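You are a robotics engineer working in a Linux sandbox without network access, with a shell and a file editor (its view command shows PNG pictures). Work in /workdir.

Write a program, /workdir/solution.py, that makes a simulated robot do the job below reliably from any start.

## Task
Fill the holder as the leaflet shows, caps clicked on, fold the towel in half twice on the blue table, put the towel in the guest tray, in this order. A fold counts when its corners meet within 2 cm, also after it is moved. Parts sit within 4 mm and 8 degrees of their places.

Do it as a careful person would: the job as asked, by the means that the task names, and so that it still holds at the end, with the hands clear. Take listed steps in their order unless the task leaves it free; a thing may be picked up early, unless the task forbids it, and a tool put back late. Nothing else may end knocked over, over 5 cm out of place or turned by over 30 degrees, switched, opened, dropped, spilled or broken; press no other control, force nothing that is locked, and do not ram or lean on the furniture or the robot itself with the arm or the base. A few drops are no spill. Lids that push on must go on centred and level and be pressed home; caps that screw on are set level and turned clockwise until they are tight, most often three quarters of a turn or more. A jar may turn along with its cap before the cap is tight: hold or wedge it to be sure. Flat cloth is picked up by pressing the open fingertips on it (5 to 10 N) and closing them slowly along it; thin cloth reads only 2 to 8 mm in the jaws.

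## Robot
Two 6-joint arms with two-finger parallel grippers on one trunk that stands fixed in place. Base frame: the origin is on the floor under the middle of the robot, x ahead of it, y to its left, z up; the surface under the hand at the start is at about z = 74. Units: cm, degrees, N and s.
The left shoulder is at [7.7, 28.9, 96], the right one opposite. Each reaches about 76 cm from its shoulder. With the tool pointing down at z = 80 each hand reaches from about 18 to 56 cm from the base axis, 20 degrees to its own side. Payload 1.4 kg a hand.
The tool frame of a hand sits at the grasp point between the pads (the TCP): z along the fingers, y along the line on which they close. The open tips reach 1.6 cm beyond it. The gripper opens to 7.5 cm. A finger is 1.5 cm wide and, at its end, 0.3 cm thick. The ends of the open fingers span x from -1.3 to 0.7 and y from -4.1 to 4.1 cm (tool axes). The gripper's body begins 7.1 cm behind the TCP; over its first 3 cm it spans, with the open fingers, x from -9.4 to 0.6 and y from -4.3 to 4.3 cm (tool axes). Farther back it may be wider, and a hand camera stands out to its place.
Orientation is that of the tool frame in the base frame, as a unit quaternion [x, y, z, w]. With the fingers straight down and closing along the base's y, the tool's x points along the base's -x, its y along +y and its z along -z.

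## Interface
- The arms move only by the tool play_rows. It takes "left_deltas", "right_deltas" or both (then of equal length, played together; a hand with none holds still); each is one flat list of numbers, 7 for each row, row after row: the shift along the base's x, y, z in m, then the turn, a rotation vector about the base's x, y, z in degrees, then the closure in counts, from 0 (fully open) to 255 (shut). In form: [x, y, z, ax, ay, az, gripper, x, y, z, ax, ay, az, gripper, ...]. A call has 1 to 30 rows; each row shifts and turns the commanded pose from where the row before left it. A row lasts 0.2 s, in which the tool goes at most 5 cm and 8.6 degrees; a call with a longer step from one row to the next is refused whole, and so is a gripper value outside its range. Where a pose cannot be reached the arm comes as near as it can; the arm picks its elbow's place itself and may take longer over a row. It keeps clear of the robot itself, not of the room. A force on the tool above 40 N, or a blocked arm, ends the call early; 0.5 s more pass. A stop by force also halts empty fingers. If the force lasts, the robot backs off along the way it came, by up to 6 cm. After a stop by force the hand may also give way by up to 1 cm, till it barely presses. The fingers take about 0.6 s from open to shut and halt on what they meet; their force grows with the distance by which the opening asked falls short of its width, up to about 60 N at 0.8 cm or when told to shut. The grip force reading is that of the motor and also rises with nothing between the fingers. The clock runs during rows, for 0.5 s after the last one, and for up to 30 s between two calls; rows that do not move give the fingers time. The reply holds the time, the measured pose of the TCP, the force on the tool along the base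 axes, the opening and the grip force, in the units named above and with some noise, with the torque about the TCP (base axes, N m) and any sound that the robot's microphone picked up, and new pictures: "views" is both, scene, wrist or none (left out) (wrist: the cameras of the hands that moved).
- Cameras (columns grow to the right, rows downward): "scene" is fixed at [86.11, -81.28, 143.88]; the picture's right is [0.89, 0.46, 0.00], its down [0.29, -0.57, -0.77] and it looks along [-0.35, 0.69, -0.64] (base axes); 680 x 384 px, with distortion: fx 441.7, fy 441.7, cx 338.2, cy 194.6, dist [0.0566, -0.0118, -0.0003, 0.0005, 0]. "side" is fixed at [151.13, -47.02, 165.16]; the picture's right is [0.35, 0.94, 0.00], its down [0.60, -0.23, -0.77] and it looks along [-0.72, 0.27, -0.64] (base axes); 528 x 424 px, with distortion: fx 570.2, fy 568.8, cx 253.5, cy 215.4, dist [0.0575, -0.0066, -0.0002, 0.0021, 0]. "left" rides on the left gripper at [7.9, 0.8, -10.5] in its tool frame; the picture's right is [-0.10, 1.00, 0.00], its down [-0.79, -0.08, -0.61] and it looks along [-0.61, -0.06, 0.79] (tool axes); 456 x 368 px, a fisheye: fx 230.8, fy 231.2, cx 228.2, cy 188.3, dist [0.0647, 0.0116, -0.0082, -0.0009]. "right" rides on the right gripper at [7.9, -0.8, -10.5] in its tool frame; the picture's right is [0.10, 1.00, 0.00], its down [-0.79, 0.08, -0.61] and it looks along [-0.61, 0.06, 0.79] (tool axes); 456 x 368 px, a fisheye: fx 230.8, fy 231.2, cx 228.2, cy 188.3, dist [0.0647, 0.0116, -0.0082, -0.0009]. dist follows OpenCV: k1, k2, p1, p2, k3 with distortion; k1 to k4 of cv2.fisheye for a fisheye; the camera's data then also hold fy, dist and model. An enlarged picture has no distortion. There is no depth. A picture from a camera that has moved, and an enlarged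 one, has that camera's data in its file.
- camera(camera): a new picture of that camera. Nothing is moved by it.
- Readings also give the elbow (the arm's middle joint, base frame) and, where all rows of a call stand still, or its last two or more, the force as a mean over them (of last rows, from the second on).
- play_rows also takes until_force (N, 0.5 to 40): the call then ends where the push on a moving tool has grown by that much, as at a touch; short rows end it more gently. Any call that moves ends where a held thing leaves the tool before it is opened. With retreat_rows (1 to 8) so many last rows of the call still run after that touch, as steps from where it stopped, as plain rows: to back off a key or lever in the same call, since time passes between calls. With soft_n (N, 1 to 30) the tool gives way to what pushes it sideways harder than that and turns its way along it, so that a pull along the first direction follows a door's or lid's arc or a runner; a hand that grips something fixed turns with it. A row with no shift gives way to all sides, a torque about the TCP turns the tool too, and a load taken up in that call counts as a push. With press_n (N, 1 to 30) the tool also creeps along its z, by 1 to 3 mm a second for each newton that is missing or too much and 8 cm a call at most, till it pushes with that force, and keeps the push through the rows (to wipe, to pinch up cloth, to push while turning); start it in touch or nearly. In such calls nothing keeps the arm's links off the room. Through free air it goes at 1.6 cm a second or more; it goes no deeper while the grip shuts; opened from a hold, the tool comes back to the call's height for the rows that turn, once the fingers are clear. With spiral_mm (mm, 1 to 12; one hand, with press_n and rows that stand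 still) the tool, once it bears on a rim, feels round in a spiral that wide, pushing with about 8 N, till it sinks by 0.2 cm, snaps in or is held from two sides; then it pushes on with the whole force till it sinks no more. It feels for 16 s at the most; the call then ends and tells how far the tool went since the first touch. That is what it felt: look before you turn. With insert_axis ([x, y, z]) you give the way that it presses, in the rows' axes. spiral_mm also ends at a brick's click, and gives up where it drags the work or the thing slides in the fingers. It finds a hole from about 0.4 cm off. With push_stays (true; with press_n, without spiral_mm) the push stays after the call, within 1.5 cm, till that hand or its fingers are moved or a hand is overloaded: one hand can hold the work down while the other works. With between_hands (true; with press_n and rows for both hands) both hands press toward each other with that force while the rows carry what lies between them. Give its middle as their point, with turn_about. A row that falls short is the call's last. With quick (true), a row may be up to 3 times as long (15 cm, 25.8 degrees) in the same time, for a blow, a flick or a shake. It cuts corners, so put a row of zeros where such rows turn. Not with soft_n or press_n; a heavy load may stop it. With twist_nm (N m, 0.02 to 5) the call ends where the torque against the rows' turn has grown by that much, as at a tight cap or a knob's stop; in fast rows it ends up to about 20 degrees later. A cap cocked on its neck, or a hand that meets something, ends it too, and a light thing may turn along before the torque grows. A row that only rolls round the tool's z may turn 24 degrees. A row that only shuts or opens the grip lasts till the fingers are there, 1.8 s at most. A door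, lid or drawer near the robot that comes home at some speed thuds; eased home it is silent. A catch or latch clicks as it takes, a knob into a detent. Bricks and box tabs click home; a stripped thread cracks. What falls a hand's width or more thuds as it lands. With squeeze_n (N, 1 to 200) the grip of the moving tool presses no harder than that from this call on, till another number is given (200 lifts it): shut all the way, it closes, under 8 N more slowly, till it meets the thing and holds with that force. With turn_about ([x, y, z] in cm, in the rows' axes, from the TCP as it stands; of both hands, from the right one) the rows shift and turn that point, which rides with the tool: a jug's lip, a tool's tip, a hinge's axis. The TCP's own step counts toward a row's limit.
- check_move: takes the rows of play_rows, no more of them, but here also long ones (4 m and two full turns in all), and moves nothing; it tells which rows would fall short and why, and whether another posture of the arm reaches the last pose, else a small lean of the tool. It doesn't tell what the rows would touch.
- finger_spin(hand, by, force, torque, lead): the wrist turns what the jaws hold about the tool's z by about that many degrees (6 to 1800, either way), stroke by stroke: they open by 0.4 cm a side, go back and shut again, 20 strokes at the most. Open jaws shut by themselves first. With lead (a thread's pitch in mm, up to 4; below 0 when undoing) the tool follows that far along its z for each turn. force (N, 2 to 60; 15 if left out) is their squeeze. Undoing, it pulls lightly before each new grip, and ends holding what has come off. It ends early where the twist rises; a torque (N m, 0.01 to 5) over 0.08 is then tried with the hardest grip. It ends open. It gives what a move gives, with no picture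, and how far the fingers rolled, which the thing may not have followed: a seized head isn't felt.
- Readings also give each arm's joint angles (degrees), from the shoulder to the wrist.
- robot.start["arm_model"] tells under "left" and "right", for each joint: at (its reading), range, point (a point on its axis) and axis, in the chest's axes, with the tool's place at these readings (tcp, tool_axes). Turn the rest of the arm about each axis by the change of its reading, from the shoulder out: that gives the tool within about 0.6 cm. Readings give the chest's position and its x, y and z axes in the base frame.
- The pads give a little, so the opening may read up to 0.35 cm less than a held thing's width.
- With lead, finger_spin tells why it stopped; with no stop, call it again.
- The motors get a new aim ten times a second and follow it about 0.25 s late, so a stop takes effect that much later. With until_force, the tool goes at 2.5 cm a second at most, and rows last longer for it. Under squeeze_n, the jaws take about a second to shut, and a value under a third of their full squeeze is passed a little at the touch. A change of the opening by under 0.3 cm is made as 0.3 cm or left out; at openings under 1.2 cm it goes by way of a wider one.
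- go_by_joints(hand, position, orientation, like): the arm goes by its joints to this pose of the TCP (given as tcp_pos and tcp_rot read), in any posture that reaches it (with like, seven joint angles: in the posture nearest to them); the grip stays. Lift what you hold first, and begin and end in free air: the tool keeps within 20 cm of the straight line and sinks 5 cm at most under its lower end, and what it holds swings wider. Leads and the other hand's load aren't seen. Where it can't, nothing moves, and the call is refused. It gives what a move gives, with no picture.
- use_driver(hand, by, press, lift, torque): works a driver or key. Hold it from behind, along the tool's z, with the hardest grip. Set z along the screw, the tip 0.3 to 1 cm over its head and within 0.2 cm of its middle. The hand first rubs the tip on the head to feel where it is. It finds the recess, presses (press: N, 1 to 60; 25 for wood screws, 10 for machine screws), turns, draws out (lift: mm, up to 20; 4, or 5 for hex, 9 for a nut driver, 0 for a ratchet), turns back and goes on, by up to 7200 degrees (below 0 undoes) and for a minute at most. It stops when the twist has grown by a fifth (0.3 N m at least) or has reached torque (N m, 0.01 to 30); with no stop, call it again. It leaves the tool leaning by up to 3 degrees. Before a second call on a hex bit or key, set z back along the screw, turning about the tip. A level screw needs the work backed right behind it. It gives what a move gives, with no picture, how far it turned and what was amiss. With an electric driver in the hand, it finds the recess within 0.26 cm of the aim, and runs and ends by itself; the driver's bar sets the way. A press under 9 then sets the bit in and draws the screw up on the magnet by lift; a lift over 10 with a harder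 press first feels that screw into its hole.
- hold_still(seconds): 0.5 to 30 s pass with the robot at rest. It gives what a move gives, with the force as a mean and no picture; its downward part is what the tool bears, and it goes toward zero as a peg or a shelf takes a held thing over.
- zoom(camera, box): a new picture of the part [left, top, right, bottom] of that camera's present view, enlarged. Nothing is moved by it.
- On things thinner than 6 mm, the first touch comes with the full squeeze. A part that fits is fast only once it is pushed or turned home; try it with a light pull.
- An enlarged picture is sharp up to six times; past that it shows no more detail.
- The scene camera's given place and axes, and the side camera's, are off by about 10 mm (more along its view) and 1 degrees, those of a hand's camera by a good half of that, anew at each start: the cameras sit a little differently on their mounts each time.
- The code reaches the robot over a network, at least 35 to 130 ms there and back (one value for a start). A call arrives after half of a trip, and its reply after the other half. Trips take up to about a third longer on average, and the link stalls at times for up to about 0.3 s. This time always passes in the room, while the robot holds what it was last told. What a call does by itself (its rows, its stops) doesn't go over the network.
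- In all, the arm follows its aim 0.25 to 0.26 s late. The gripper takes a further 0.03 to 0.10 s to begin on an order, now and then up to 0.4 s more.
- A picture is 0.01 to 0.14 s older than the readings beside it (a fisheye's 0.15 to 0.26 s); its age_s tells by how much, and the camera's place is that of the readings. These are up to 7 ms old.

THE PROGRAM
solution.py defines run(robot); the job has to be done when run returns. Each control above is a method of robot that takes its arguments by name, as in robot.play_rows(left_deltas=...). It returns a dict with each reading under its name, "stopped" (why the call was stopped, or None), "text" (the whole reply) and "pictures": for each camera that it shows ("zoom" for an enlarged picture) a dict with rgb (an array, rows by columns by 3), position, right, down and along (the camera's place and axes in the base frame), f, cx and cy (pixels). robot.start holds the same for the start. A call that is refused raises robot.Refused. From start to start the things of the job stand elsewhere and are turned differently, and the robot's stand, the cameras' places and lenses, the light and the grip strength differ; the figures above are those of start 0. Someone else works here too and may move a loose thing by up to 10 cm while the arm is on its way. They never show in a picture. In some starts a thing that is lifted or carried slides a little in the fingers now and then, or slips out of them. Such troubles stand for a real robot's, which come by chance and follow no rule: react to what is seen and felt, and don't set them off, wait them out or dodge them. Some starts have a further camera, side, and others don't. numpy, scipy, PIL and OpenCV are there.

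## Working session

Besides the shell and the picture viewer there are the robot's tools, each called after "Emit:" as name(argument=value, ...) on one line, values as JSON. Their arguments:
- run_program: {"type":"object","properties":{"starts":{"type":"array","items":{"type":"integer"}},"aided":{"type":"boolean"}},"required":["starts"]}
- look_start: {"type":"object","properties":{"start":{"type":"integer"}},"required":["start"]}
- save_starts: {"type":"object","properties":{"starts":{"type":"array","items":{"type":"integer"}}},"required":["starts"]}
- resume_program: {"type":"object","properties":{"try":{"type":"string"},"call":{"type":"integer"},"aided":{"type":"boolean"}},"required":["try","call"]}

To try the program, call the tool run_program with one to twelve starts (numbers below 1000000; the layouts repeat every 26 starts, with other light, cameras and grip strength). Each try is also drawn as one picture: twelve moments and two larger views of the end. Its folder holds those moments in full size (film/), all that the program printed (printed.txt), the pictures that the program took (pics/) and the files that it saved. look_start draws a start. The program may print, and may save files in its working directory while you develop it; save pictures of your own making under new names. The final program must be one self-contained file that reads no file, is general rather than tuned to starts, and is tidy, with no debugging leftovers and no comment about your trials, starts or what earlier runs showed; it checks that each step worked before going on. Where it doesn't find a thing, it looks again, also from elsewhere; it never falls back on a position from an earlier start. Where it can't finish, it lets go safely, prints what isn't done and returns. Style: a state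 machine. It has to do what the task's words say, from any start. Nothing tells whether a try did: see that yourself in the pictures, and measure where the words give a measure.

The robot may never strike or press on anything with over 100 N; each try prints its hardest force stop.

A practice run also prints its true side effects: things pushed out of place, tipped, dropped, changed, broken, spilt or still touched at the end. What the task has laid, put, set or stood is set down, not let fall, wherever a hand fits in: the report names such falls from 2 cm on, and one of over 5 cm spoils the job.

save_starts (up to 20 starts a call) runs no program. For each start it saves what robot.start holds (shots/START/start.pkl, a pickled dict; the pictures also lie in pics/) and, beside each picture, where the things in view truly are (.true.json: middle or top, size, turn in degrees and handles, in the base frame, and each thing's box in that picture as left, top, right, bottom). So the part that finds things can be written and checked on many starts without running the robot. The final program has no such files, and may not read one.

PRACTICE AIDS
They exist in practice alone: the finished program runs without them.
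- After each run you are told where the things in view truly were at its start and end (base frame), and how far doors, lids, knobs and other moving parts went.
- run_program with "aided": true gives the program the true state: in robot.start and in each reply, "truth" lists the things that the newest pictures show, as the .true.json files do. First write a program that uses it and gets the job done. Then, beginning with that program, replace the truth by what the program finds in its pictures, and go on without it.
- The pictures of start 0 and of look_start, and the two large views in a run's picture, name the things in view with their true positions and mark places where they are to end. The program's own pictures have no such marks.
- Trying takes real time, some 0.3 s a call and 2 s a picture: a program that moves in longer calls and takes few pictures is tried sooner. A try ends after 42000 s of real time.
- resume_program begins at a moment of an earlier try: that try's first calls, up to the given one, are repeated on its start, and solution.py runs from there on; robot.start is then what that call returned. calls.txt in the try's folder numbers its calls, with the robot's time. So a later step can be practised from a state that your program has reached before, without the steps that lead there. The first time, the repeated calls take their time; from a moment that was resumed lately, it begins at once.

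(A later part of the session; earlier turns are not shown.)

```bash
cd /workdir; cat src/h_strokes.py
```

```text
# ---------------------------------------------------------------------------------------------
# Planning the ways of the towel
# ---------------------------------------------------------------------------------------------

NIP = np.array([0.2, 0.0, 1.6])
TILTS = np.arange(-25, 76, 7.5)
SWIVELS_ON_CLOTH = np.arange(-60, 61, 20)
LEANS = np.array([-20, -10, 0, 12, 24, 36, 48])
# Degrees by which the hand's stance may stray: while the cloth lies, bends, hangs from both hands and from one.
FIRM, EASY, FREE, LOOSE = 5, 20, 35, 60
SHAKING_HEIGHTS = (48, 43, 38)
DEAR = 10
ARM_LENGTH = 81


class EdgeGrip:
    """A pinch across an edge: one fingertip bears on the cloth, the other sweeps the hem up against it.

    The first rests so high over the table and drags the cloth for a share of the closing. The hand therefore leans more
    and more as it closes: by the degrees given at least, and further where the arm can. A good catch reads more than its bulk.
    """

    def __init__(self, layers, along, opening, lean, rest, press=5.0, drag=0.0, clear=1.0, floor=-0.3, rows=8, bulk=0.0):
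        self.layers, self.along, self.opening, self.lean, self.press, self.clear = layers, along, opening, lean, press, clear
        self.bulk, self.hem, self.gaps = bulk, opening - clear, np.linspace(opening, min(1 + 0.3 * layers, 1.6), rows)
        leans = np.degrees(np.arcsin(rest / (self.gaps + 0.3)))
        self.outer_finger = stroke(along, clear - (1 - drag) * (opening - self.gaps), floor, leans, 0)
        shut_at = drag * (opening - self.gaps[-1]) - self.hem
        self.start = np.array([[min(3.5, along + 2), -1, 10, leans[0], EASY], [along, shut_at, 0, self.lean, FIRM]])


def stroke(along, outward, height, lean, give):
    """A way for the fingertips in the axes of a corner."""
    return np.stack(np.broadcast_arrays(along, outward, height, lean, give), -1).astype(float)


def first_fold_strokes(grip):
    """Peeling the towel up, laying its lower half away from the robot, and bringing the upper half back.

    The lower edge must meet the table on a shallow slope, or it would roll under.
    """
    angles, radius = np.radians([90, 70, 55, 35, 20, 0]), 12.25 - grip.hem
    peel = stroke(0, -grip.hem - np.array([1, 4]), [6, 14], grip.lean, 10)
    lay = stroke(0, [4, 3, -0.5, -4, -6.5, -10.4, -13.5, -14.5], [27, 25.2, 24, 23, 22, 18.5, 15.5, 12.5], grip.lean, 10)
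    arc = stroke(0, radius * np.cos(angles) - 12.25, 1.7 + 0.9 * radius * np.sin(angles), grip.lean, [10] * 5 + [FIRM])
    return np.r_[grip.start, peel], np.r_[lay, arc]


def second_fold_stroke(grip):
    """The pinch, an arc to the strip's other end, and the way out from under the hem."""
    angles, radius = np.radians(np.arange(18, 181, 18)), LONG / 2 - grip.hem - 1.0
    shares = (1 - np.cos(angles)) / 2
    arc = stroke(grip.along, -grip.hem - 2 * radius * shares, 2.8 * shares + 0.8 * radius * np.sin(angles),
                 np.linspace(grip.lean, 5, 10), [EASY] * 9 + [15])
    return np.r_[grip.start, arc, arc[-1:] + (0, -2.5, 3.5, 0, 0)]


def stack_lifting_stroke(grip):
    """The stack is held close by its corners, which keeps them together, so it hangs askew."""
    return np.r_[grip.start, stroke(grip.along + np.array([0, 0.6, 1.7, 3.4]), -grip.hem - np.array([0, 3, 8, 12]),
                                    [5, 11, 18, 25], grip.lean, [10, 15, EASY, EASY])]


def stack_laying_stroke(run_up):
    """Laying the stack down with the crease first, and the way out. With a run-up shorter than itself it lies less smoothly."""
    rest = np.array([1, 0.955, 0.85, 0.715, 0.57, 0.36, 0.17, 0])
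    lay = stroke(STACK_GRIP.along + np.minimum(6.4 * rest, 5.6), -3.2 - run_up * rest, [25.5, 21.5, 19.5, 17, 14, 9.5, 5.2, 2],
                 [35, 37, 39, 41, 43, 43, 35, 22], [EASY] + [8] * 6 + [FIRM])
    return np.r_[lay, lay[-1:] + (0, 2, 2.5, 10, 3)]


SHEET_GRIP = EdgeGrip(layers=1, along=2.0, opening=4.2, lean=15, rest=0.43)
HEM_GRIP = EdgeGrip(layers=1, along=0.0, opening=3.5, lean=15, rest=0.43)
STRIP_GRIP = EdgeGrip(layers=2, along=6.5, opening=5.0, lean=22, rest=0.8, drag=0.65)
STACK_GRIP = EdgeGrip(layers=4, along=2.7, opening=6.5, lean=26, rest=1.2, press=12.0, drag=0.25, rows=15, bulk=0.6)
# With both fingertips lightly on the cloth, only its top layer comes along.
TOP_GRIP = EdgeGrip(layers=0, along=2.0, opening=3.2, lean=0, rest=0.0, press=2.0, clear=-1.5, floor=-0.8)
PEEL, FIRST_FOLD = first_fold_strokes(HEM_GRIP)
SECOND_FOLD = second_fold_stroke(STRIP_GRIP)
LIFT_STACK = stack_lifting_stroke(STACK_GRIP)
# Where the stack hangs before it is laid down, in the axes of the corner to be.
HANGING_STACK = grid([0, 8, 16], [-24.5, -20], [8, 16])


def effort(arm, poses, opening):
    """How awkward poses are for an arm: without end where they are out of reach or something is in the way."""
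    angles, slack = arm.reach(poses)
    cost, near = np.full(slack.shape, np.inf), slack > 1
    centres, radii = arm.balls(angles[near], opening)
    over_table = np.where(radii > 1.3, centres[..., 2] - TABLE_Z - 1.5, 9)
    room = (np.minimum(arm.scene.gap(centres, hollow=True, margin=0.7), over_table) - radii) * np.where(radii < 0.7, 2.5, 1)
    room = np.minimum(room.min(-1), arm.body_room(angles[near], opening))
    cost[near] = np.where(room > 0.3, 8 / np.minimum(slack[near], 16) + 1 / np.clip(room, 0.3, 3), np.inf)
    return cost


class Course:
    """An arm's way through frames for its fingertips, priced for each stance (tilt) of the hand.

    At each frame the hand may tilt and swivel from that stance by about the degrees given, and lean more or less.
    """

    def __init__(self, arm, frames, give, opening, swivels=(0,), leans=(0,)):
        stances, choices = grid([0], TILTS), grid(swivels, TILTS, leans)
        holds = turn(0, -choices[:, 2]) @ tool_pose(0 * UP, *choices[:, :2].T) @ shift(-NIP)
        self.options = frames[..., None, :, :] @ holds
        straying = (norm(stances[:, None] - choices[:, :2]) / np.reshape(give, (-1, 1, 1))) ** 2
        leaning = (choices[:, 2] / np.where(place(frames)[..., 2:] > TABLE_Z + 1, 30, 3)) ** 2
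        cost = (effort(arm, self.options, opening) + leaning)[..., None, :] + straying
        self.picks, cost = cost.argmin(-1), cost.min(-1)
        self.costs = cost.mean(-2) + 0.3 * cost.max(-2) + abs(TILTS - 10) / 40
        self.arm, self.cost = arm, self.costs.min(-1)

    @classmethod
    def along(cls, arm, opening, *parts, **freedom):
        """The course for strokes, each given with its corner."""
        frames = np.concatenate([corner.frames(rows) for corner, rows in parts], -3)
        return cls(arm, frames, np.concatenate([rows[:, 4] for _, rows in parts]), opening, **freedom)

    def poses(self, stance=None):
        stance = self.costs.argmin() if stance is None else stance
        if np.isinf(self.costs[stance]):
            raise Trouble(f'the {self.arm.hand} arm has no way with the towel')
        return self.options[np.arange(len(self.options)), self.picks[:, stance]]


def hem_course(arm, facing, *parts, leans=LEANS):
    """The course of a hand that holds the long edge beside a corner; each stroke is given with its corner."""
    course = Course.along(arm, HEM_GRIP.opening, *[(corner.hem(facing), rows) for corner, rows in parts], leans=facing * leans)
    course.facing = facing
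    return course


def hanging_course(arm, facing, frames, give=FREE, pinches=np.empty((0, 4, 4)), opening=3.0):
    """A course on which the towel hangs from a hand that faces left (1), right (-1) or about ahead (0)."""
    freedom = dict(leans=facing * LEANS) if facing else dict(swivels=SWIVELS_ON_CLOTH)
    gives = [FIRM, 10, EASY][:len(pinches)] + [EASY if facing else give] * len(frames)
    course = Course(arm, np.r_[pinches, frames @ turn(2, 90 * facing) @ turn(0, -12 * facing)], gives, opening, **freedom)
    course.facing = facing
    return course


def cheapest(courses):
    return min(courses, key=lambda course: course.cost)


def apart(courses):
    """The least distance between the two arms along their courses."""
    (left, left_radii), (right, right_radii) = (course.arm.balls(course.arm.reach(course.poses())[0], 3.5) for course in courses)
    return (norm(left[:, :, None] - right[:, None]) - left_radii[:, None] - right_radii).min()


def feasible(courses, dearest=DEAR):
    return all(course.cost < dearest for course in courses) and apart(courses) > 2


def room_round(scene, frames, length, depth):
    cloth = carry(frames, grid(np.linspace(0, depth, 6), np.linspace(-0.5, 0.5, 13) * length, [1]))
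    return np.minimum(scene.gap(cloth), scene.inset(cloth) - 1.5).min(-1)


def sites(scene, length, depth):
    """Free rectangles on the table, as the middles of their near sides, and the room round them."""
    along, inset, yaw = grid(np.arange(-33, 25, 3), np.arange(4, 17, 1.5), [-16, -8, 0, 8, 16]).T
    along = along + carry(inverse(scene.table), place(scene.holder))[0]
    frames = scene.table @ shift(np.c_[along, inset, 0 * yaw]) @ turn(2, 90 + yaw)
    room = room_round(scene, frames, length, depth)
    return frames[room > 1.5], room[room > 1.5]


class Berth:
    """An arm's best way of laying a stack in the tray, for each stance; off the middle or a little askew if need be."""

    def __init__(self, arm, side):
        end, skew, aside, along, cut = grid([0, 180], np.arange(-24, 25, 8), np.arange(-3.6, 3.7, 1.2),
                                            [-1.2, 0, 1, 2], [0, 1.5, 3, 4.5, 7]).T
        frames = (arm.scene.tray @ turn(2, end) @ shift(np.c_[aside, side * along, 0 * end]) @ turn(2, skew)
                  @ shift([-SHORT / 4, side * LONG / 4, 0]))
        hanging = carry(frames, HANGING_STACK * (1, side, 1))
        brushing = -np.minimum(body_gap(hanging), arm.scene.gap(hanging)).min(1, initial=0)
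        prices = 0.6 * (abs(skew) / 6 + abs(aside)) ** 2 + 0.3 * along ** 2 + 0.4 * cut ** 2 + 4 * brushing
        self.costs, self.ways = np.full(len(TILTS), np.inf), {}
        for index in np.argsort(prices):
            if prices[index] > self.costs.min():
                break
            corner, rows = Corner(frames[index], side), stack_laying_stroke(19.5 - cut[index])
            if norm(place(corner.frames(rows)) - arm.linkage.base).max() < ARM_LENGTH:
                course = Course.along(arm, 3, (corner, rows), leans=side * LEANS)
                self.ways.update(dict.fromkeys(np.flatnonzero(course.costs + prices[index] < self.costs), (course, corner)))
                self.costs = np.minimum(self.costs, course.costs + prices[index])

    def plan(self, stance):
        """The hand's poses in the stance nearest to this one, and where the stack's corners will lie."""
        if not self.ways:
            raise Trouble('the tray is out of reach')
        stance = np.argmin(self.costs + abs(TILTS - TILTS[stance]))
        course, corner = self.ways[stance]
        return course.poses(stance), corner


def swing_to(arm, goal):
    """The way to a pose on which the hanging stack keeps off the bottles and the robot, by a bow if need be."""
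    shares, ways = np.linspace(0, 1, 13)[1:, None], []
    for delay, inward, lift in grid([1, 3], [-6, 0, 6, 12], [0, 4, 8]):
        angles = arm.angles + (arm.reach(goal)[0] - arm.angles) * shares ** (1, delay, delay, delay, 1, 1)
        poses = arm.drift @ arm.calibration.true_links(arm.hand, angles)[:, 6]
        poses = shift((lift * UP - inward * level(arm.heading_to(place(poses)))) * np.sin(np.pi * shares)) @ poses
        hem = place(poses @ shift(NIP))[:, None] + np.r_[4.5 * CIRCLE, 9 * CIRCLE] - (LONG / 2 + 1) * UP
        bottles = box_gap(arm.scene.holder, (-13, -1.7, -20), (13, 1.7, CEILING - TABLE_Z), hem)
        room = np.minimum(bottles, body_gap(hem) + 2).min(1).clip(-9, 2.5)
        ways.append((effort(arm, poses, 1.5).clip(0, 50).max() + (delay + abs(inward) + lift) / 12 - room.sum(), poses))
    return min(ways, key=lambda way: way[0])[1]


def hem_costs(arms, edges, rows, leans=LEANS[2::2]):
    """What a stroke costs both arms from the ends of each of these long edges."""
    return sum(np.min([hem_course(arm, facing, (corner, rows), leans=leans).cost for facing in (1, -1)], 0)
               for arm, corner in zip(arms, Corner.pair(edges)))


def folding_site(arms):
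    """Where the strip's open side should lie so that all that follows is in reach, and the side of its flap."""
    frames, room = sites(arms[0].scene, LONG + 2, SHORT / 2 + 0.5)
    first = 12 / np.minimum(room, 6) + hem_costs(arms, frames, FIRST_FOLD[[-1]])
    near = first < first.min() + DEAR
    frames, first = frames[near], 12 / np.minimum(room[near], 6) + hem_costs(arms, frames[near], FIRST_FOLD[[0, 7, -1]])
    frames, first = frames[np.isfinite(first)], first[np.isfinite(first)]
    ends, plans = Corner.pair(frames), []
    for flap, end in (ends, ends[::-1]):
        berths = {arm: Berth(arm, end.side).costs for arm in arms}
        carries = [(Course.along(arm, STACK_GRIP.opening, (end, LIFT_STACK[[1, -1]])).costs + berth).min(-1)
                   for arm, berth in berths.items() if np.isfinite(berth).any()]
        cost = first + np.min(carries, 0, initial=np.inf)
        for index in np.argsort(cost)[:min(40, np.isfinite(cost).sum())]:
            flips = (Corner(flap.pose[index] @ shift([(0, 0, 0), (-2, 0, 0)]), flap.side), SECOND_FOLD[1::2])
            second = np.min([Course.along(arm, STRIP_GRIP.opening, flips).cost for arm in arms], 0).clip(0, (np.inf, DEAR)).mean()
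            plans.append((cost[index] + second, index, flap.side))
    cost, index, side = min(plans, default=(np.inf, 0, 0))
    if np.isinf(cost):
        raise Trouble('there is no place to fold the towel')
    return frames[index], side


def spreading_stroke(hang, depth, run_up):
    """Laying a towel that hangs so far from two hands away from the robot; a long run-up keeps its lower edge flat."""
    heights = np.r_[hang + np.array([3, 1.2, -1.6, -4.5]), np.linspace(hang - 8, 2.5, 4)]
    ahead = np.r_[-run_up, 1 - run_up, 5.2 - run_up / 2, 9.3, hang - heights[4:] + (5.3, 5.5, 4.2, 2.5)]
    return stroke(np.minimum(ahead, depth - 2), 0, heights, 0, FREE)


def spreading_site(arms):
    """The place where the towel can be laid out deepest with its near corners easy to pinch, and that depth."""
    scene, (frames, _) = arms[0].scene, sites(arms[0].scene, LONG + 4, 16)
    pinches = sum(hem_costs(arms, frames @ shift(stray), PEEL[:2], LEANS[2:3]) for stray in ((-2, 1, 0), (3, -1, 0))) / 2
    near = pinches < pinches.min() + DEAR
    frames, pinches, plans = frames[near], pinches[near], []
    for depth in (26, 24, 22, 19, 16):
        room = room_round(scene, frames, LONG + 4, depth)
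        for index in np.flatnonzero(room > 1.5):
            plans.append((pinches[index] + 6 / min(room[index], 4) - depth / 2.5, index, depth))
    for _, index, depth in sorted(plans):
        strokes = [corner.frames(spreading_stroke(SHORT - 1.5, depth, 4)) for corner in Corner.pair(frames[index], LONG - 2)]
        if feasible([hanging_course(arm, 0, way) for arm, way in zip(arms, strokes)], DEAR / 2):
            return frames[index], depth
    raise Trouble('there is no place to spread the towel')


def plan_fold(arms, footprint, tips, site, least):
    """Both arms' courses for the first fold and the corners they start from, if a long edge lies flat."""
    for pair in permutations([tip for tip in tips if tip.flat and tip.corner.score > least], 2):
        left, right = corners = [tip.corner for tip in pair]
        in_line = max(left.points_to(right.point), right.points_to(left.point)) < 30
        if left.side > right.side and in_line and footprint.promise(*pair) > 2:
            courses = [cheapest(hem_course(arm, facing, (corner, PEEL), (end, FIRST_FOLD)) for facing in (1, -1))
                       for arm, corner, end in zip(arms, corners, Corner.pair(site))]
            if feasible(courses):
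                return courses, corners
    return None


def course_from(arm, tip, frames, give, other=None, top=None):
    """The easiest course that begins with a pinch at a tip of the towel and goes on through these frames.

    The towel hangs smoothest from a pinch across the edge that leads to the other hand's tip.
    Given the height of the top layer, the hand takes only that.
    """
    def side_for(heading):
        return 1 if wrap(heading - azimuth(frames[0, :3, 0])) > 0 else -1

    def way(grip, nip, outward, price):
        side = side_for(outward)
        return grip, Corner(flat_pose(*nip[:2], outward - 90 * side) @ shift([-grip.along, side * grip.hem, 0]), side), 0, price

    corner = tip.corner
    ways = [way(TOP_GRIP if top else STRIP_GRIP, tip.point - 4 * level(tip.outward), tip.outward + swing, 2 + abs(swing) / 25)
            for swing in (0, -25, 25, -50, 50)]
    if tip.flat and not top:
        ways.append(way(SHEET_GRIP, place(corner.frames(SHEET_GRIP.start)[1]), corner.heading + 90 * corner.side, 1.5))
    if tip.flat and other and corner.points_to(other.point) < 20:
        ways += [(HEM_GRIP, hem, side_for(hem.heading), -1) for hem in map(corner.hem, (1, -1))]
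    courses = []
    for grip, hem, facing, price in ways:
        hem = Corner(raised(hem.pose, top or 0), hem.side)
        pinches = raised(hem.frames(grip.start)[1], np.array([0, 4, 10.5]))
        course = hanging_course(arm, facing, frames, give, pinches, grip.opening + 2)
        fingers = place(hem.frames(stroke(grip.along, np.linspace(-grip.hem, grip.clear, 6), 0, 0, 0)))
        astride_rim = abs(arm.scene.within_tray(fingers)).min() < 1.5
        course.grip, course.hem, course.cost = grip, hem, course.cost + price + DEAR * astride_rim
        courses.append(course)
    return cheapest(courses)


def plan_spread(arms, tips, site):
    """Both arms' courses from a pinch at two tips of the towel to where it hangs over the site."""
    tips = sorted(tips, key=lambda tip: -tip.point @ site[:3, 1])
    middles = raised(between(edge_between(*tips), site @ shift([-1.5, 0, 0]), [0.1, 0.3, 0.55, 0.8, 1]),
                     np.array([17, 23, 27, 29, 29]))
    ends = Corner.pair(middles, norm(tips[0].point - tips[1].point) - 8)
    courses = [course_from(arm, tip, end.pose, FREE, other) for arm, tip, other, end in zip(arms, tips, tips[::-1], ends)]
    return courses if feasible(courses) else None


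def plan_laying(holds, site, depth, span):
    """Courses that lay the hanging towel out: from lower down, less deep, to one side or more steeply if need be.

    The ends of a diagonal are pinched again afterward, so they are kept well off the far things.
    """
    hang = np.clip(LONG * SHORT / (span + 3) - 1.5, 22, 33)
    depth = min(depth, 20) if span > LONG + 1 else depth
    changes = grid([0, 2, 5], [0, 4, 8, 12], [0, 3, -3, 7, -7], [0, 3, 6])
    for lower, shorter, aside, steeper in changes[np.argsort(abs(changes) @ (2, 1, 0.7, 0.6))]:
        way = spreading_stroke(hang - lower, depth - shorter, 7.5 - steeper)
        courses = [hanging_course(hold.arm, hold.facing, end.frames(way))
                   for hold, end in zip(holds, Corner.pair(site @ shift([0, aside, 0]), span))]
        if feasible(courses):
            return courses
    raise Trouble('there is no room to lay the towel out')


def shaking_lane(scene, site, depth):
    """The ends of a free line across the middle of the spreading site."""
    lanes = carry(site @ shift(grid([min(depth, 22) / 2], [0, 3, -3, 6, -6, 9, -9], [0])), [(0, 24, 0), (0, -24, 0)])
    return lanes[scene.gap(lanes + UP).min(1).clip(0, 6).argmax()]


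def halves(lane):
    return np.linspace(*lane, 5)[[[0, 2], [1, 3], [2, 4]]]


def shaking_frames(arm, nip, lanes, height):
    """Ways from a pinch up to where the towel hangs free, and down a slope that lays it out in a lane."""
    shares = np.array([(0.1, 0.1, 0.45), (0.3, 0.3, 0.68), (0.65, 0.65, 0.88), (1, 1, 1)])
    for lane in lanes:
        for start, end in (lane, lane[::-1]):
            points = np.r_[nip + (start + height * UP - nip) * shares, np.linspace(start + height * UP, end + 2 * UP, 7)[1:]]
            yield shift(points) @ turn(2, arm.heading_to(points))


def plan_shake(arms, tips, lanes, top=None):
    """The easiest course that hangs the towel from one of its tips, the first if it can be, and lays it in a lane."""
    for tip in tips:
        for height in SHAKING_HEIGHTS:
            course = cheapest(course_from(arm, tip, frames, LOOSE, top=top) for arm in arms
                              for frames in shaking_frames(arm, tip.point - 3 * level(tip.outward), lanes, height))
            if course.cost < DEAR:
                return course
    return None


def plan_rescue(arms, lane):
    """The easiest course on which one of the hands that still hold the towel lays it in a lane, or in a part of it."""
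    for lanes, height in product(([lane], halves(lane)), SHAKING_HEIGHTS):
        course = cheapest(hanging_course(arm, 0, frames, LOOSE) for arm in arms
                          for frames in shaking_frames(arm, nip_of(arm), lanes, height))
        if course.cost < DEAR:
            return course
    return None
```

View /workdir/runs/146_start427/film.png

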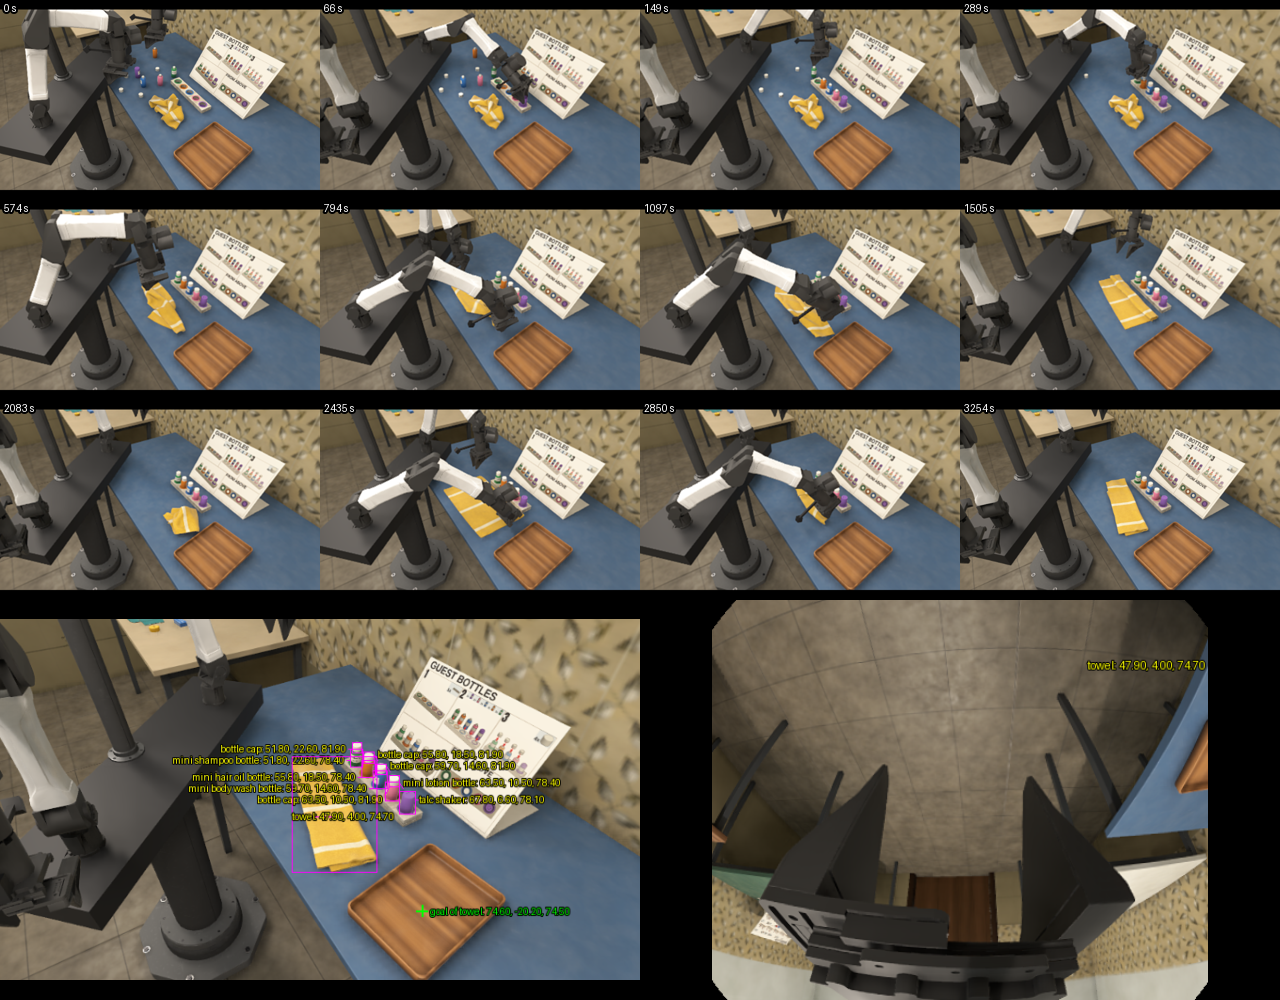

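```bash
cd /workdir; wc -l runs/146_start4*/calls.txt; sed -n 600,625p runs/146_start427/calls.txt | cut -c1-250; cat dev.py; cat build.py; cat tl; cat cd.py
```

```text
   978 runs/146_start420/calls.txt
   349 runs/146_start421/calls.txt
   413 runs/146_start422/calls.txt
   451 runs/146_start423/calls.txt
   600 runs/146_start424/calls.txt
   465 runs/146_start425/calls.txt
   616 runs/146_start426/calls.txt
  1495 runs/146_start427/calls.txt
   431 runs/146_start428/calls.txt
   418 runs/146_start429/calls.txt
   441 runs/146_start430/calls.txt
   981 runs/146_start431/calls.txt
  7638 total
600 1141.6 s play_rows
601 1143.6 s play_rows
602 1144.4 s play_rows
603 1150.4 s play_rows
604 1151.2 s play_rows
605 1152.7 s play_rows
606 1152.8 s camera
607 1156.9 s play_rows
608 1161.1 s play_rows
609 1161.2 s camera
610 1165.6 s play_rows
611 1165.7 s camera
612 1167.2 s play_rows
613 1168.6 s play_rows
614 1171.6 s play_rows
615 1171.7 s camera
616 1173.2 s play_rows
617 1174.6 s play_rows
618 1176.4 s play_rows
619 1183.7 s play_rows
620 1190.3 s play_rows
621 1192.1 s play_rows
622 1193.1 s play_rows
623 1194.1 s play_rows
624 1195.1 s play_rows
625 1196.1 s play_rows
# ---- development instrumentation only ----
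import pickle as _pk, time as _tm, sys as _sys, os as _os, traceback as _tb, types as _ty, glob as _gl
np.set_printoptions(precision=2,suppress=True,linewidth=200,legacy='1.25')
_LOG=open('log.txt','w'); _T0=_tm.time(); _TR={'all':[],'n0':0}; _CALLS=[]
def L(*a):
    print(*a,file=_LOG); _LOG.flush()
def ncall(): return _TR['n0']+len(_CALLS)
_call=Link.call
def _logged(self,control,**k):
    r=_call(self,control,**k); _CALLS.append((control,k,{a:({c:{x:y for x,y in d.items() if x!='rgb'} for c,d in b.items()} if a=='pictures' else b) for a,b in r.items()}))
    if r.get('truth'): _TR['all']=r['truth']
    n=ncall(); fn=[f.name for f in _tb.extract_stack()[-9:-1] if f.name not in('play','run','_logged','_logged2','<module>','g','<genexpr>','<listcomp>','work','w_')][-3:]
    if control=='play_rows':
        o={a:b for a,b in k.items() if 'deltas' not in a}; hs=[h for h in HANDS if h+'_deltas' in k]
        extra=[l[:90] for l in r['text'].split('\n') if any(w in l for w in('heard','short'))]
        L(n,'t%.0f'%r['time_s'],'>'.join(fn),len(k[hs[0]+'_deltas'])//7,o or '',*['%s %s F%s gap %s/%s'%(h[0],np.array(r[h+'_tcp_pos']),np.array(r[h+'_wrist_force']),r[h+'_finger_gap'],r[h+'_finger_force']) for h in hs],(r['stopped'] or '')[:75],*extra)
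    else: L(n,control,*k.values(),'>'.join(fn))
    for c,p in (r.get('pictures') or {}).items():
        if p.get('rgb') is not None:
            _os.makedirs('my',exist_ok=True); cv2.imwrite('my/%03d_%s.png'%(n,c),p['rgb'][...,::-1])
    return r
Link.call=_logged
def truth(name): return [t for t in _TR['all'] if name in t['name']]
def near(p,d=3.5): return [(t['name'][-12:],t['centre'],t['tilt']) for t in _TR['all'] if 'centre' in t and norm(np.array(t['centre'])-p)<d and 'tilt' in t]
def after(owner,name,note):
    f=getattr(owner,name) if owner else globals()[name]
    def w_(*a,**k):
        r=f(*a,**k); L('     ',name,*note(r,*a)); return r
    if owner: setattr(owner,name,w_)
    else: globals()[name]=w_
after(Arm,'approach',lambda r,arm,goal,*a:(difference(goal,arm.pose),))
after(None,'check_load',lambda q,arm:(place(arm.grasp),'foot',place(arm.pose@arm.grasp),near(place(arm.pose))))
def _snap(job,state):
    _sys.modules[__name__]=m=_ty.ModuleType(__name__); m.__dict__.update(globals())
    rb,job.link.robot=job.link.robot,None; pics=job.link.readings.pop('pictures',None)
    _os.makedirs('snap',exist_ok=True)
    for h,l in job.scene.calibration.lights.items():
        if len(l)>=12: l[:]=[None]*12
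    try: _pk.dump((job,state,ncall()),open('snap/%03d.pkl'%ncall(),'wb'))
    except Exception as e: L('snap failed',repr(e))
    job.link.robot=rb
    if pics is not None: job.link.readings['pictures']=pics
class _Un(_pk.Unpickler):
    def find_class(self,m,n): return globals()[n] if n in globals() and 'numpy' not in m and m!='builtins' else super().find_class(m,n)
def resumed(robot):
    robot.start.setdefault('pictures',{})
    p=[l for l in open('/workdir/resume.txt').read().split() if l.split('/')[0].split('_')[1]==_os.getcwd().split('/')[-1].split('_')[1]][-1]
    p,_,at=p.partition(':'); job,state,n=_Un(open('/workdir/runs/'+p,'rb')).load(); _TR['n0']=int(at or n)
    job.link.robot=robot; job.link.readings.update(robot.start); _TR['all']=robot.start.get('truth') or []
    fresh=Job(robot); job.troubles=0; job.surveyed=True; job.link.fixed_cameras=[c for c in('side','scene') if c in job.scene.blues]
    for old,new in ((job,fresh),(job.scene,fresh.scene),(job.link,fresh.link),*zip(job.arms,fresh.arms)):
        for k,v in vars(new).items(): old.__dict__.setdefault(k,v)
    for a in job.arms if at else (): a.command,a.closure,a.lag,a.drift=a.read_pose,255*(1-min(a.gap,7.5)/7.5),np.zeros(6),np.eye(4)
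    return job,state
def _note(job,name,r):
    w=getattr(job,'way',None)
    if name.startswith('choose') and r=='pick': L('   way',NAMES[w.thing.kind],w.arm.hand,'slant',w.slant,w.pick,w.put,'cost %.1f'%w.cost,'final',w.final,'at',job.scene.foot(w.thing),'to',w.target)
    if name in('survey','search'): L('   things',[(t.kind,job.scene.foot(t)[:2].round(1).tolist(),round(t.support,1)) for t in job.scene.things])
def _wrap(name):
    f=getattr(Job,name)
    def g(self):
        if _tm.time()-_T0>_CAP and name in('spread_out','search'): raise RuntimeError('time cap')
        L('==',name,'call',ncall(),'real %.0f'%(_tm.time()-_T0)); _snap(self,name)
        try: r=f(self)
        except Trouble as e: L('   TROUBLE',e); raise
        _note(self,name,r); return r
    setattr(Job,name,g)
for _n in getattr(Job,'STATES',('survey','choose_bottle','choose_cap','pick','put')): _wrap(_n)
def main(robot):
    job,state=resumed(robot) if robot.start.get('time_s',1)>0 else (Job(robot),'survey')
    job.work(state)
def run(robot):
    _pk.dump(dict(robot.start),open('start.pkl','wb'))
    try: main(robot)
    except Exception: L(_tb.format_exc()); print(_tb.format_exc().splitlines()[-1])
    finally: _pk.dump(_CALLS,open('calls.pkl','wb'))
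for _k,_v in dict(votes=0,checks=0).items(): setattr(Thing,_k,_v)
# towel logging
def TC(): return np.array(_TR.get('towel',{'own_corners':np.zeros((4,3))})['own_corners'])
_logged0=Link.call
def _logged2(self,control,**k):
    r=_logged0(self,control,**k)
    if truth('towel'): _TR['towel']=truth('towel')[0]
    return r
Link.call=_logged2
def tell(tag):
    c=TC(); D=lambda i,j:round(norm((c[i]-c[j])[:2]),1); L('  ##',tag,c.tolist(),'open',_TR.get('towel',{}).get('lies_open'),'d03,12',D(0,3),D(1,2),'01,23',D(0,1),D(2,3),'02,13',D(0,2),D(1,3))
def which(p):
    d=norm((TC()-p)[:,:2]); return 'c%d:%.1f'%(d.argmin(),d.min())
def local(corner,d=5): 
    c=carry(inverse(corner.pose),TC())*(1,corner.side,1); return {i:x.round(1).tolist() for i,x in enumerate(c) if norm(x[:2])<d}
def draw_towel(job):
    f=job.towel; c=f.middle; k=.16; ax=np.arange(-28,28,k); P=grid(ax+c[0],ax+c[1],[f.cells[0,0,2]]).reshape(len(ax),len(ax),3)[::-1,::-1]
    W=np.array([(v.label_at(P)<DARK)*norm(P-v.eye)**-12*1e20+1e-9 for v in f.views]); I=np.array([v.sample(v.image,v.project(P)) for v in f.views])
    im=((I*W[...,None]).sum(0)/W.sum(0)[...,None]).astype(np.uint8).copy(); px=lambda p:(int((28-p[1]+c[1])/k),int((28-p[0]+c[0])/k))
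    for p in f.cells[f.mask&~ndimage.binary_erosion(f.mask)][::2]: cv2.circle(im,px(p),0,(0,255,0))
    for j,p in enumerate(TC()): cv2.circle(im,px(p),3,(255,0,0),-1); cv2.putText(im,str(j),px(p+[.6,-.6,0]),0,.5,(255,0,0),1)
    for t in job.tips if not job.folds else (): cv2.line(im,px(t.corner.point),px(carry(t.corner.pose,[0,-4*t.corner.side,0])),(0,255,255),2) if t.flat else cv2.line(im,px(t.point),px(t.point+4*t.likeness*level(t.outward)),(255,255,255),2)
    cv2.putText(im,'%s:%d %s'%(_os.getcwd().split('start')[-1],ncall(),job.unfoldings[-1:]),(3,340),0,.55,(255,255,0),2); cv2.imwrite('t%03d.png'%ncall(),im[...,::-1])
_note0=_note
def _note(job,name,r):
    _note0(job,name,r)
    if name=='view_towel':
        f=job.towel; tell('view area %.0f views %d -> %s'%(f.area,len(f.views),r)); draw_towel(job)
        if job.open_side is not None and (job.folds or job.refolds>_TR.get('rf',0)): _TR['rf']=job.refolds; L('  ## box',np.round(f.box(job.open_side)[1:],1),'tray',round(job.scene.within_tray(f.points).min(),1))
        if not job.folds: L('  ## tips',[(which(t.point),round(t.corner.score,2),round(float(t.fill),2),round(t.striped,1)) for t in job.tips])
after(None,'stretch',lambda r,arms:('##',round(r,1),'z',TC()[:,2]))
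def keep(name,c,v): _sys.modules[__name__].__dict__.update(globals()); _pk.dump((name,c,v,TC()),open('snap/look%03d.pkl'%ncall(),'wb'))
_look=Arm.look
def _look2(self): _TR['view']=v=_look(self); return v
Arm.look=_look2
after(None,'sight_corner',lambda r,arm,c,n,*a:('##',arm.hand,'score %.2f'%r.score,'moved',difference(c.pose,r.pose)[[0,1,5]].round(1),local(r),keep('sight%d'%n,r,_TR['view']) or ''))
_take_hold=take_hold
def take_hold(*P):
    n=ncall(); _take_hold(*P)
    for p in P:
        arm,h=p.arm,p.corner.hem(p.facing)
        L('      nip_hem ## op',p.grip.opening,arm.hand,'calls',ncall()-n,'gap',arm.gap,arm.reading('finger_force'),'stray',p.stray[:2].round(1),'nip',(carry(inverse(h.pose),nip_of(arm))*(1,h.side,1)).round(1),'tilt',round(np.degrees(np.arcsin(arm.pose[:3,2]@h.pose[:3,0]))),'side',h.side,local(h,8))
after(None,'release',lambda r,arms,*a:(tell('released') or '',))
_fitted=Corner.fitted
def _fit2(self,views,layers=1,reach=2.5,swing=12):
    r=_fitted(self,views,layers,reach,swing)
    if 'fold_lengthwise' in [f.name for f in _tb.extract_stack()[-3:]]: L('      lower ## score %.2f'%r.score,'moved',difference(self.pose,r.pose)[[0,1,5]].round(1),local(r))
    return r
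Corner.fitted=_fit2
_sweep=sweep
def stage(): return next((f.name for f in _tb.extract_stack()[::-1] if f.name in('fold_lengthwise','fold_across','stow','cycle')),None)
def film(arm,c,half):
    for cam in [x for x in ('side','scene') if x in arm.scene.blues and _os.path.exists('/workdir/FILM')][:1]:
        v=_TR[cam]=_TR.get(cam) or View(arm.link.call('camera',camera=cam)['pictures'][cam])
        px=v.project(c); s=half*v.scale(c); box=np.clip(np.r_[px-s,px+s],0,np.r_[v.size,v.size])
        if min(box[2:]-box[:2])>20: cv2.imwrite('o%04d_%s_%s.png'%(ncall(),stage()[-4:],cam[:2]),arm.link.call('zoom',camera=cam,box=[int(b) for b in box])['pictures']['zoom']['rgb'][...,::-1])
def sweep(paths,speed=3.0,held=True):
    arm=next(iter(paths)); st=stage()
    if st and nip_of(arm)[2]<TABLE_Z+3 and held: film(arm,nip_of(arm),11)
    _sweep(paths,speed,held)
    if st:
        c=np.mean([nip_of(a) for a in paths],0); h=c[2]-TABLE_Z; film(arm,c-h/2*UP,26 if len(paths)>1 else 11+h/3)
def _slim(v): return {k:(x.astype(np.uint8) if k=='image' else x) for k,x in vars(v).items()}
View.__getstate__=_slim
# fold diagnostics
_release=release
def release(arms,opening=3.0,ways_out=None):
    fr=_sys._getframe(1); name,V=fr.f_code.co_name,fr.f_locals
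    refs={'fold_lengthwise':lambda:V['seen'],'fold_across':lambda:[V['end']]}.get(name,lambda:[])()
    for arm,c in zip(arms,refs): L('      laid ##',arm.hand,'nip',(carry(inverse(c.pose),nip_of(arm))*(1,c.side,1)).round(1),'lean',round(np.degrees(np.arcsin(-c.side*arm.pose[:3,2]@c.pose[:3,1]))),local(c))
    _release(arms,opening,ways_out)
    for arm,c in zip(arms,refs):
        v=arm.look(); L('      after ##',local(c)); keep(name,c,v)
_START=int(_os.getcwd().split('start')[-1]) if 'start' in _os.getcwd() else 0
_CAP=2700
import glob,sys
src='\n\n\n'.join(open(f).read().strip() for f in sorted(glob.glob('/workdir/src/[a-z]_*.py')))+'\n'
open('/workdir/core.py','w').write(src)
if len(sys.argv)>1:
    extra=''.join('\n'+open('/workdir/'+f).read() for f in sys.argv[1:] if f!='final')
    open('/workdir/solution.py','w').write(src+extra)
#!/usr/bin/env python3
"""compact towel log: tl RUN [from] [to]"""
import sys,re,glob
a=[int(x) for x in sys.argv[2:]]+[0,9999][len(sys.argv)-2:]
for r in sorted(glob.glob('/workdir/runs/%s*/log.txt'%sys.argv[1]) if '_' not in sys.argv[1] else ['/workdir/runs/%s/log.txt'%sys.argv[1]]):
    print('\n###',r.split('/')[3],end=''); n=0; on=False
    for l in open(r):
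        if l[0].isdigit(): n=int(l.split()[0])
        if '== inspect' in l or '== shift_towel' in l or '## view' in l: on=True
        if not a[0]<=n<=a[1] or not (on or 'Error' in l): continue
        l=re.sub(r' +',' ',l.strip()).replace('left','L').replace('right','R').replace("'",'').replace(', ',',')
        if '## view' in l: print('\n%d'%n,'A'+l.split()[3],'open',l.split('open ')[1].split()[0],end=' ')
        elif '## tips' in l: print('['+' '.join(('%s'%c if float(d)<2 else 'x')+'*'*(float(s)>.68 and float(f)>.25 and float(w)>.6) for c,d,s,f,w in re.findall(r'\((c\d):([\d.]+),([-\d.]+),([\d.]+),([-\d.]+)',l))+']',end=' ')
        elif '## released' in l:
            d=[float(x) for x in re.search(r'd03,12 (\S+) (\S+) 01,23 (\S+) (\S+) 02,13 (\S+) (\S+)',l).groups()]
            if max(d[:2])<5: print('| REL',d[:2] if d[2]>10 else d,end=' ')
        elif 'pinch ##' in l: w=l.split(); print('|',w[2]+w[4],w[7],w[9],end=' ')
        elif '##' in l: print('|',l.replace('## ','').replace('look_at_corner','look').replace('score ','').replace('[ ','[').replace('. ',' '),end=' ')
        elif 'TROUBLE' in l or 'Error' in l: print('|',l[:70],end=' ')
print()
import numpy as np,sys
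np.set_printoptions(precision=1,suppress=True,legacy='1.25')
R=[]
for l in sys.stdin:
    s,r=l.split(' ',1); m,c,yaw=eval(r); c=np.array(c); D=lambda i,j:round(float(np.hypot(*(c[i]-c[j])[:2])),2)
    x=np.array([np.cos(np.radians(yaw)),np.sin(np.radians(yaw))]); y=np.array([-x[1],x[0]]); v=np.array(m[:2])-c[:,:2].mean(0)
    A=np.c_[x*np.sign(v@x),-y*np.sign(v@y)]; d=c[:,2].argmax(); o=[d^1,3-(d^1),3-d,d]; q=(c[o,:2]-c[o[0],:2])@A; R.append(q[1:].ravel())
    print(s,'L%d'%(int(s)%26),'adj',max(D(0,3),D(1,2),D(0,1),D(2,3)),'diag',max(D(0,2),D(1,3)),'b c d',*q[1:],'z',c[o,2]-74,'a from middle',(c[o[0],:2]-m[:2])@A)
print(np.mean(R,0),np.std(R,0))
```

```bash
cd /workdir; ls runs/138_start3* | head -40; ls runs | grep -E '^13[0-9]' | tr '\n' ' '; df -h /workdir | tail -1
```

```text
runs/138_start307:
calls.txt
film.png
printed.txt
solution.py

runs/138_start308:
calls.txt
film.png
printed.txt
solution.py

runs/138_start309:
calls.txt
film.png
printed.txt
solution.py

runs/138_start310:
calls.txt
film.png
printed.txt
solution.py

runs/138_start311:
calls.txt
film.png
printed.txt
solution.py

runs/138_start312:
calls.txt
film.png
printed.txt
solution.py

runs/138_start313:
calls.txt
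film.png
printed.txt
130_start276 131_start276 132_start276 133_start276 134_start276 135_start276 136_start258 137_start258 138_start307 138_start308 138_start309 138_start310 138_start311 138_start312 138_start313 138_start314 138_start315 138_start316 138_start319 138_start320 139_start309 /dev/vda        252G   22G   60G  28% /
```

```bash
cd /workdir; sed -i 's/^_CAP=2700/_CAP=1700/' dev.py; ls FILM 2>/dev/null; python build.py dev.py && python -c "import ast;ast.parse(open('solution.py').read())"
```

```text
(no output)
```

Emit:
run_program(starts=[427,431], aided=true)

```text
start 427: the program ran to its end; ended at 841 s after 477 calls; force stops 0; side effects: none; picture: runs/147_start427/film.png
truly, at the start (base frame, cm): mini shampoo bottle middle [47.9, 29.6, 77.6], turned 35.0 degrees; mini hair oil bottle middle [30.9, 48.5, 77.6], turned -173.0 degrees; mini body wash bottle middle [33.0, 16.1, 77.6], turned -88.0 degrees; mini lotion bottle middle [41.9, 19.9, 77.6], turned -124.0 degrees; talc shaker middle [26.8, 23.8, 77.3], turned 107.0 degrees; bottle cap middle [20.0, 22.1, 74.8], turned 82.0 degrees; bottle cap middle [34.2, 7.4, 74.8], turned 52.0 degrees; bottle cap middle [36.5, 33.7, 74.8], turned -138.0 degrees; bottle cap middle [22.1, 8.8, 74.8], turned -66.0 degrees; towel middle [50.9, -0.7, 76.3], its own corners [[44.9, 6.8, 74.3], [49.6, -5.6, 74.3], [50.2, -9.4, 78.6], [51.9, 12.0, 74.5]], 24% lying open; blue table top [60.8, 15.6, 74.0], turned -45.0 degrees; tray top [74.5, -20.1, 74.5], turned -36.0 degrees; bottle holder middle [59.8, 14.5, 75.2], turned -45.0 degrees
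truly, at the end (base frame, cm): mini shampoo bottle middle [51.9, 22.4, 78.4], turned -3.0 degrees; mini hair oil bottle middle [55.9, 18.4, 78.4], turned 134.0 degrees; mini body wash bottle middle [59.8, 14.6, 78.4], turned -76.0 degrees; mini lotion bottle middle [63.6, 10.6, 78.4], turned -127.0 degrees; talc shaker middle [67.8, 6.6, 78.1], turned 163.0 degrees; bottle cap middle [51.9, 22.4, 81.9], turned 69.0 degrees; bottle cap middle [63.6, 10.6, 81.9], turned 72.0 degrees; bottle cap middle [59.8, 14.6, 81.9], turned -161.0 degrees; bottle cap middle [55.9, 18.4, 81.9], turned 80.0 degrees; towel middle [48.2, 11.7, 75.3], its own corners [[37.7, 26.1, 77.0], [43.7, 5.4, 74.5], [65.7, -4.4, 74.8], [34.5, 18.6, 76.4]], 34% lying open; blue table top [60.8, 15.6, 74.0], turned -45.0 degrees; tray top [74.5, -20.1, 74.5], turned -36.0 degrees; bottle holder middle [59.8, 14.5, 75.2], turned -45.0 degrees; guest tray middle [74.5, -20.1, 75.4], turned -36.0 degrees
Setback in put: the cap does not go into its place.
Setback in put: the cap does not go into its place.
RuntimeError: time cap

start 431: the program ran to its end; ended at 853 s after 446 calls; force stops 0; side effects: none; picture: runs/147_start431/film.png
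truly, at the start (base frame, cm): mini shampoo bottle middle [31.3, 43.8, 77.6], turned -105.0 degrees; mini hair oil bottle middle [42.3, 14.3, 77.6], turned 137.0 degrees; mini body wash bottle middle [40.9, 28.9, 77.6], turned -115.0 degrees; mini lotion bottle middle [41.5, 38.5, 77.6], turned 151.0 degrees; talc shaker middle [27.2, 3.1, 77.3], turned -128.0 degrees; bottle cap middle [22.5, 15.8, 74.8], turned -12.0 degrees; bottle cap middle [24.1, 36.1, 74.8], turned 29.0 degrees; bottle cap middle [28.5, 22.2, 74.8], turned 178.0 degrees; bottle cap middle [37.4, 18.2, 74.8], turned -105.0 degrees; towel middle [50.1, -5.7, 76.2], its own corners [[42.2, -0.4, 74.3], [50.7, -11.1, 74.3], [51.4, -14.2, 77.0], [46.1, 6.0, 74.4]], 23% lying open; blue table top [57.3, 12.0, 74.0], turned -45.0 degrees; tray top [72.4, -21.5, 74.5], turned -36.0 degrees; bottle holder middle [56.2, 11.0, 75.2], turned -45.0 degrees; leaflet middle [73.4, 21.3, 87.3], turned -52.0 degrees
truly, at the end (base frame, cm): mini shampoo bottle middle [48.4, 18.8, 78.4], turned -164.0 degrees; mini hair oil bottle middle [52.2, 15.0, 78.4], turned 97.0 degrees; mini body wash bottle middle [56.1, 10.9, 78.4], turned -133.0 degrees; mini lotion bottle middle [60.3, 7.0, 78.4], turned 113.0 degrees; talc shaker middle [64.2, 2.9, 78.1], turned -87.0 degrees; bottle cap middle [48.4, 18.8, 81.9], turned 14.0 degrees; bottle cap middle [52.2, 15.0, 81.9], turned -83.0 degrees; bottle cap middle [56.1, 10.9, 81.9], turned -154.0 degrees; bottle cap middle [60.3, 7.0, 81.9], turned -106.0 degrees; towel middle [45.0, 6.5, 75.0], its own corners [[32.5, 12.0, 74.9], [60.4, -11.2, 75.1], [45.5, -9.7, 74.3], [34.9, 27.6, 75.4]], 47% lying open; blue table top [57.3, 12.0, 74.0], turned -45.0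 degrees; tray top [72.4, -21.5, 74.5], turned -36.0 degrees; bottle holder middle [56.2, 11.0, 75.2], turned -45.0 degrees; leaflet middle [73.4, 21.3, 87.3], turned -52.0 degrees
Setback in spread_out: the hands stopped: stopped in row 6 (right hand): the held thing left the tool; the commanded pose is now the measured one.
RuntimeError: time cap
```

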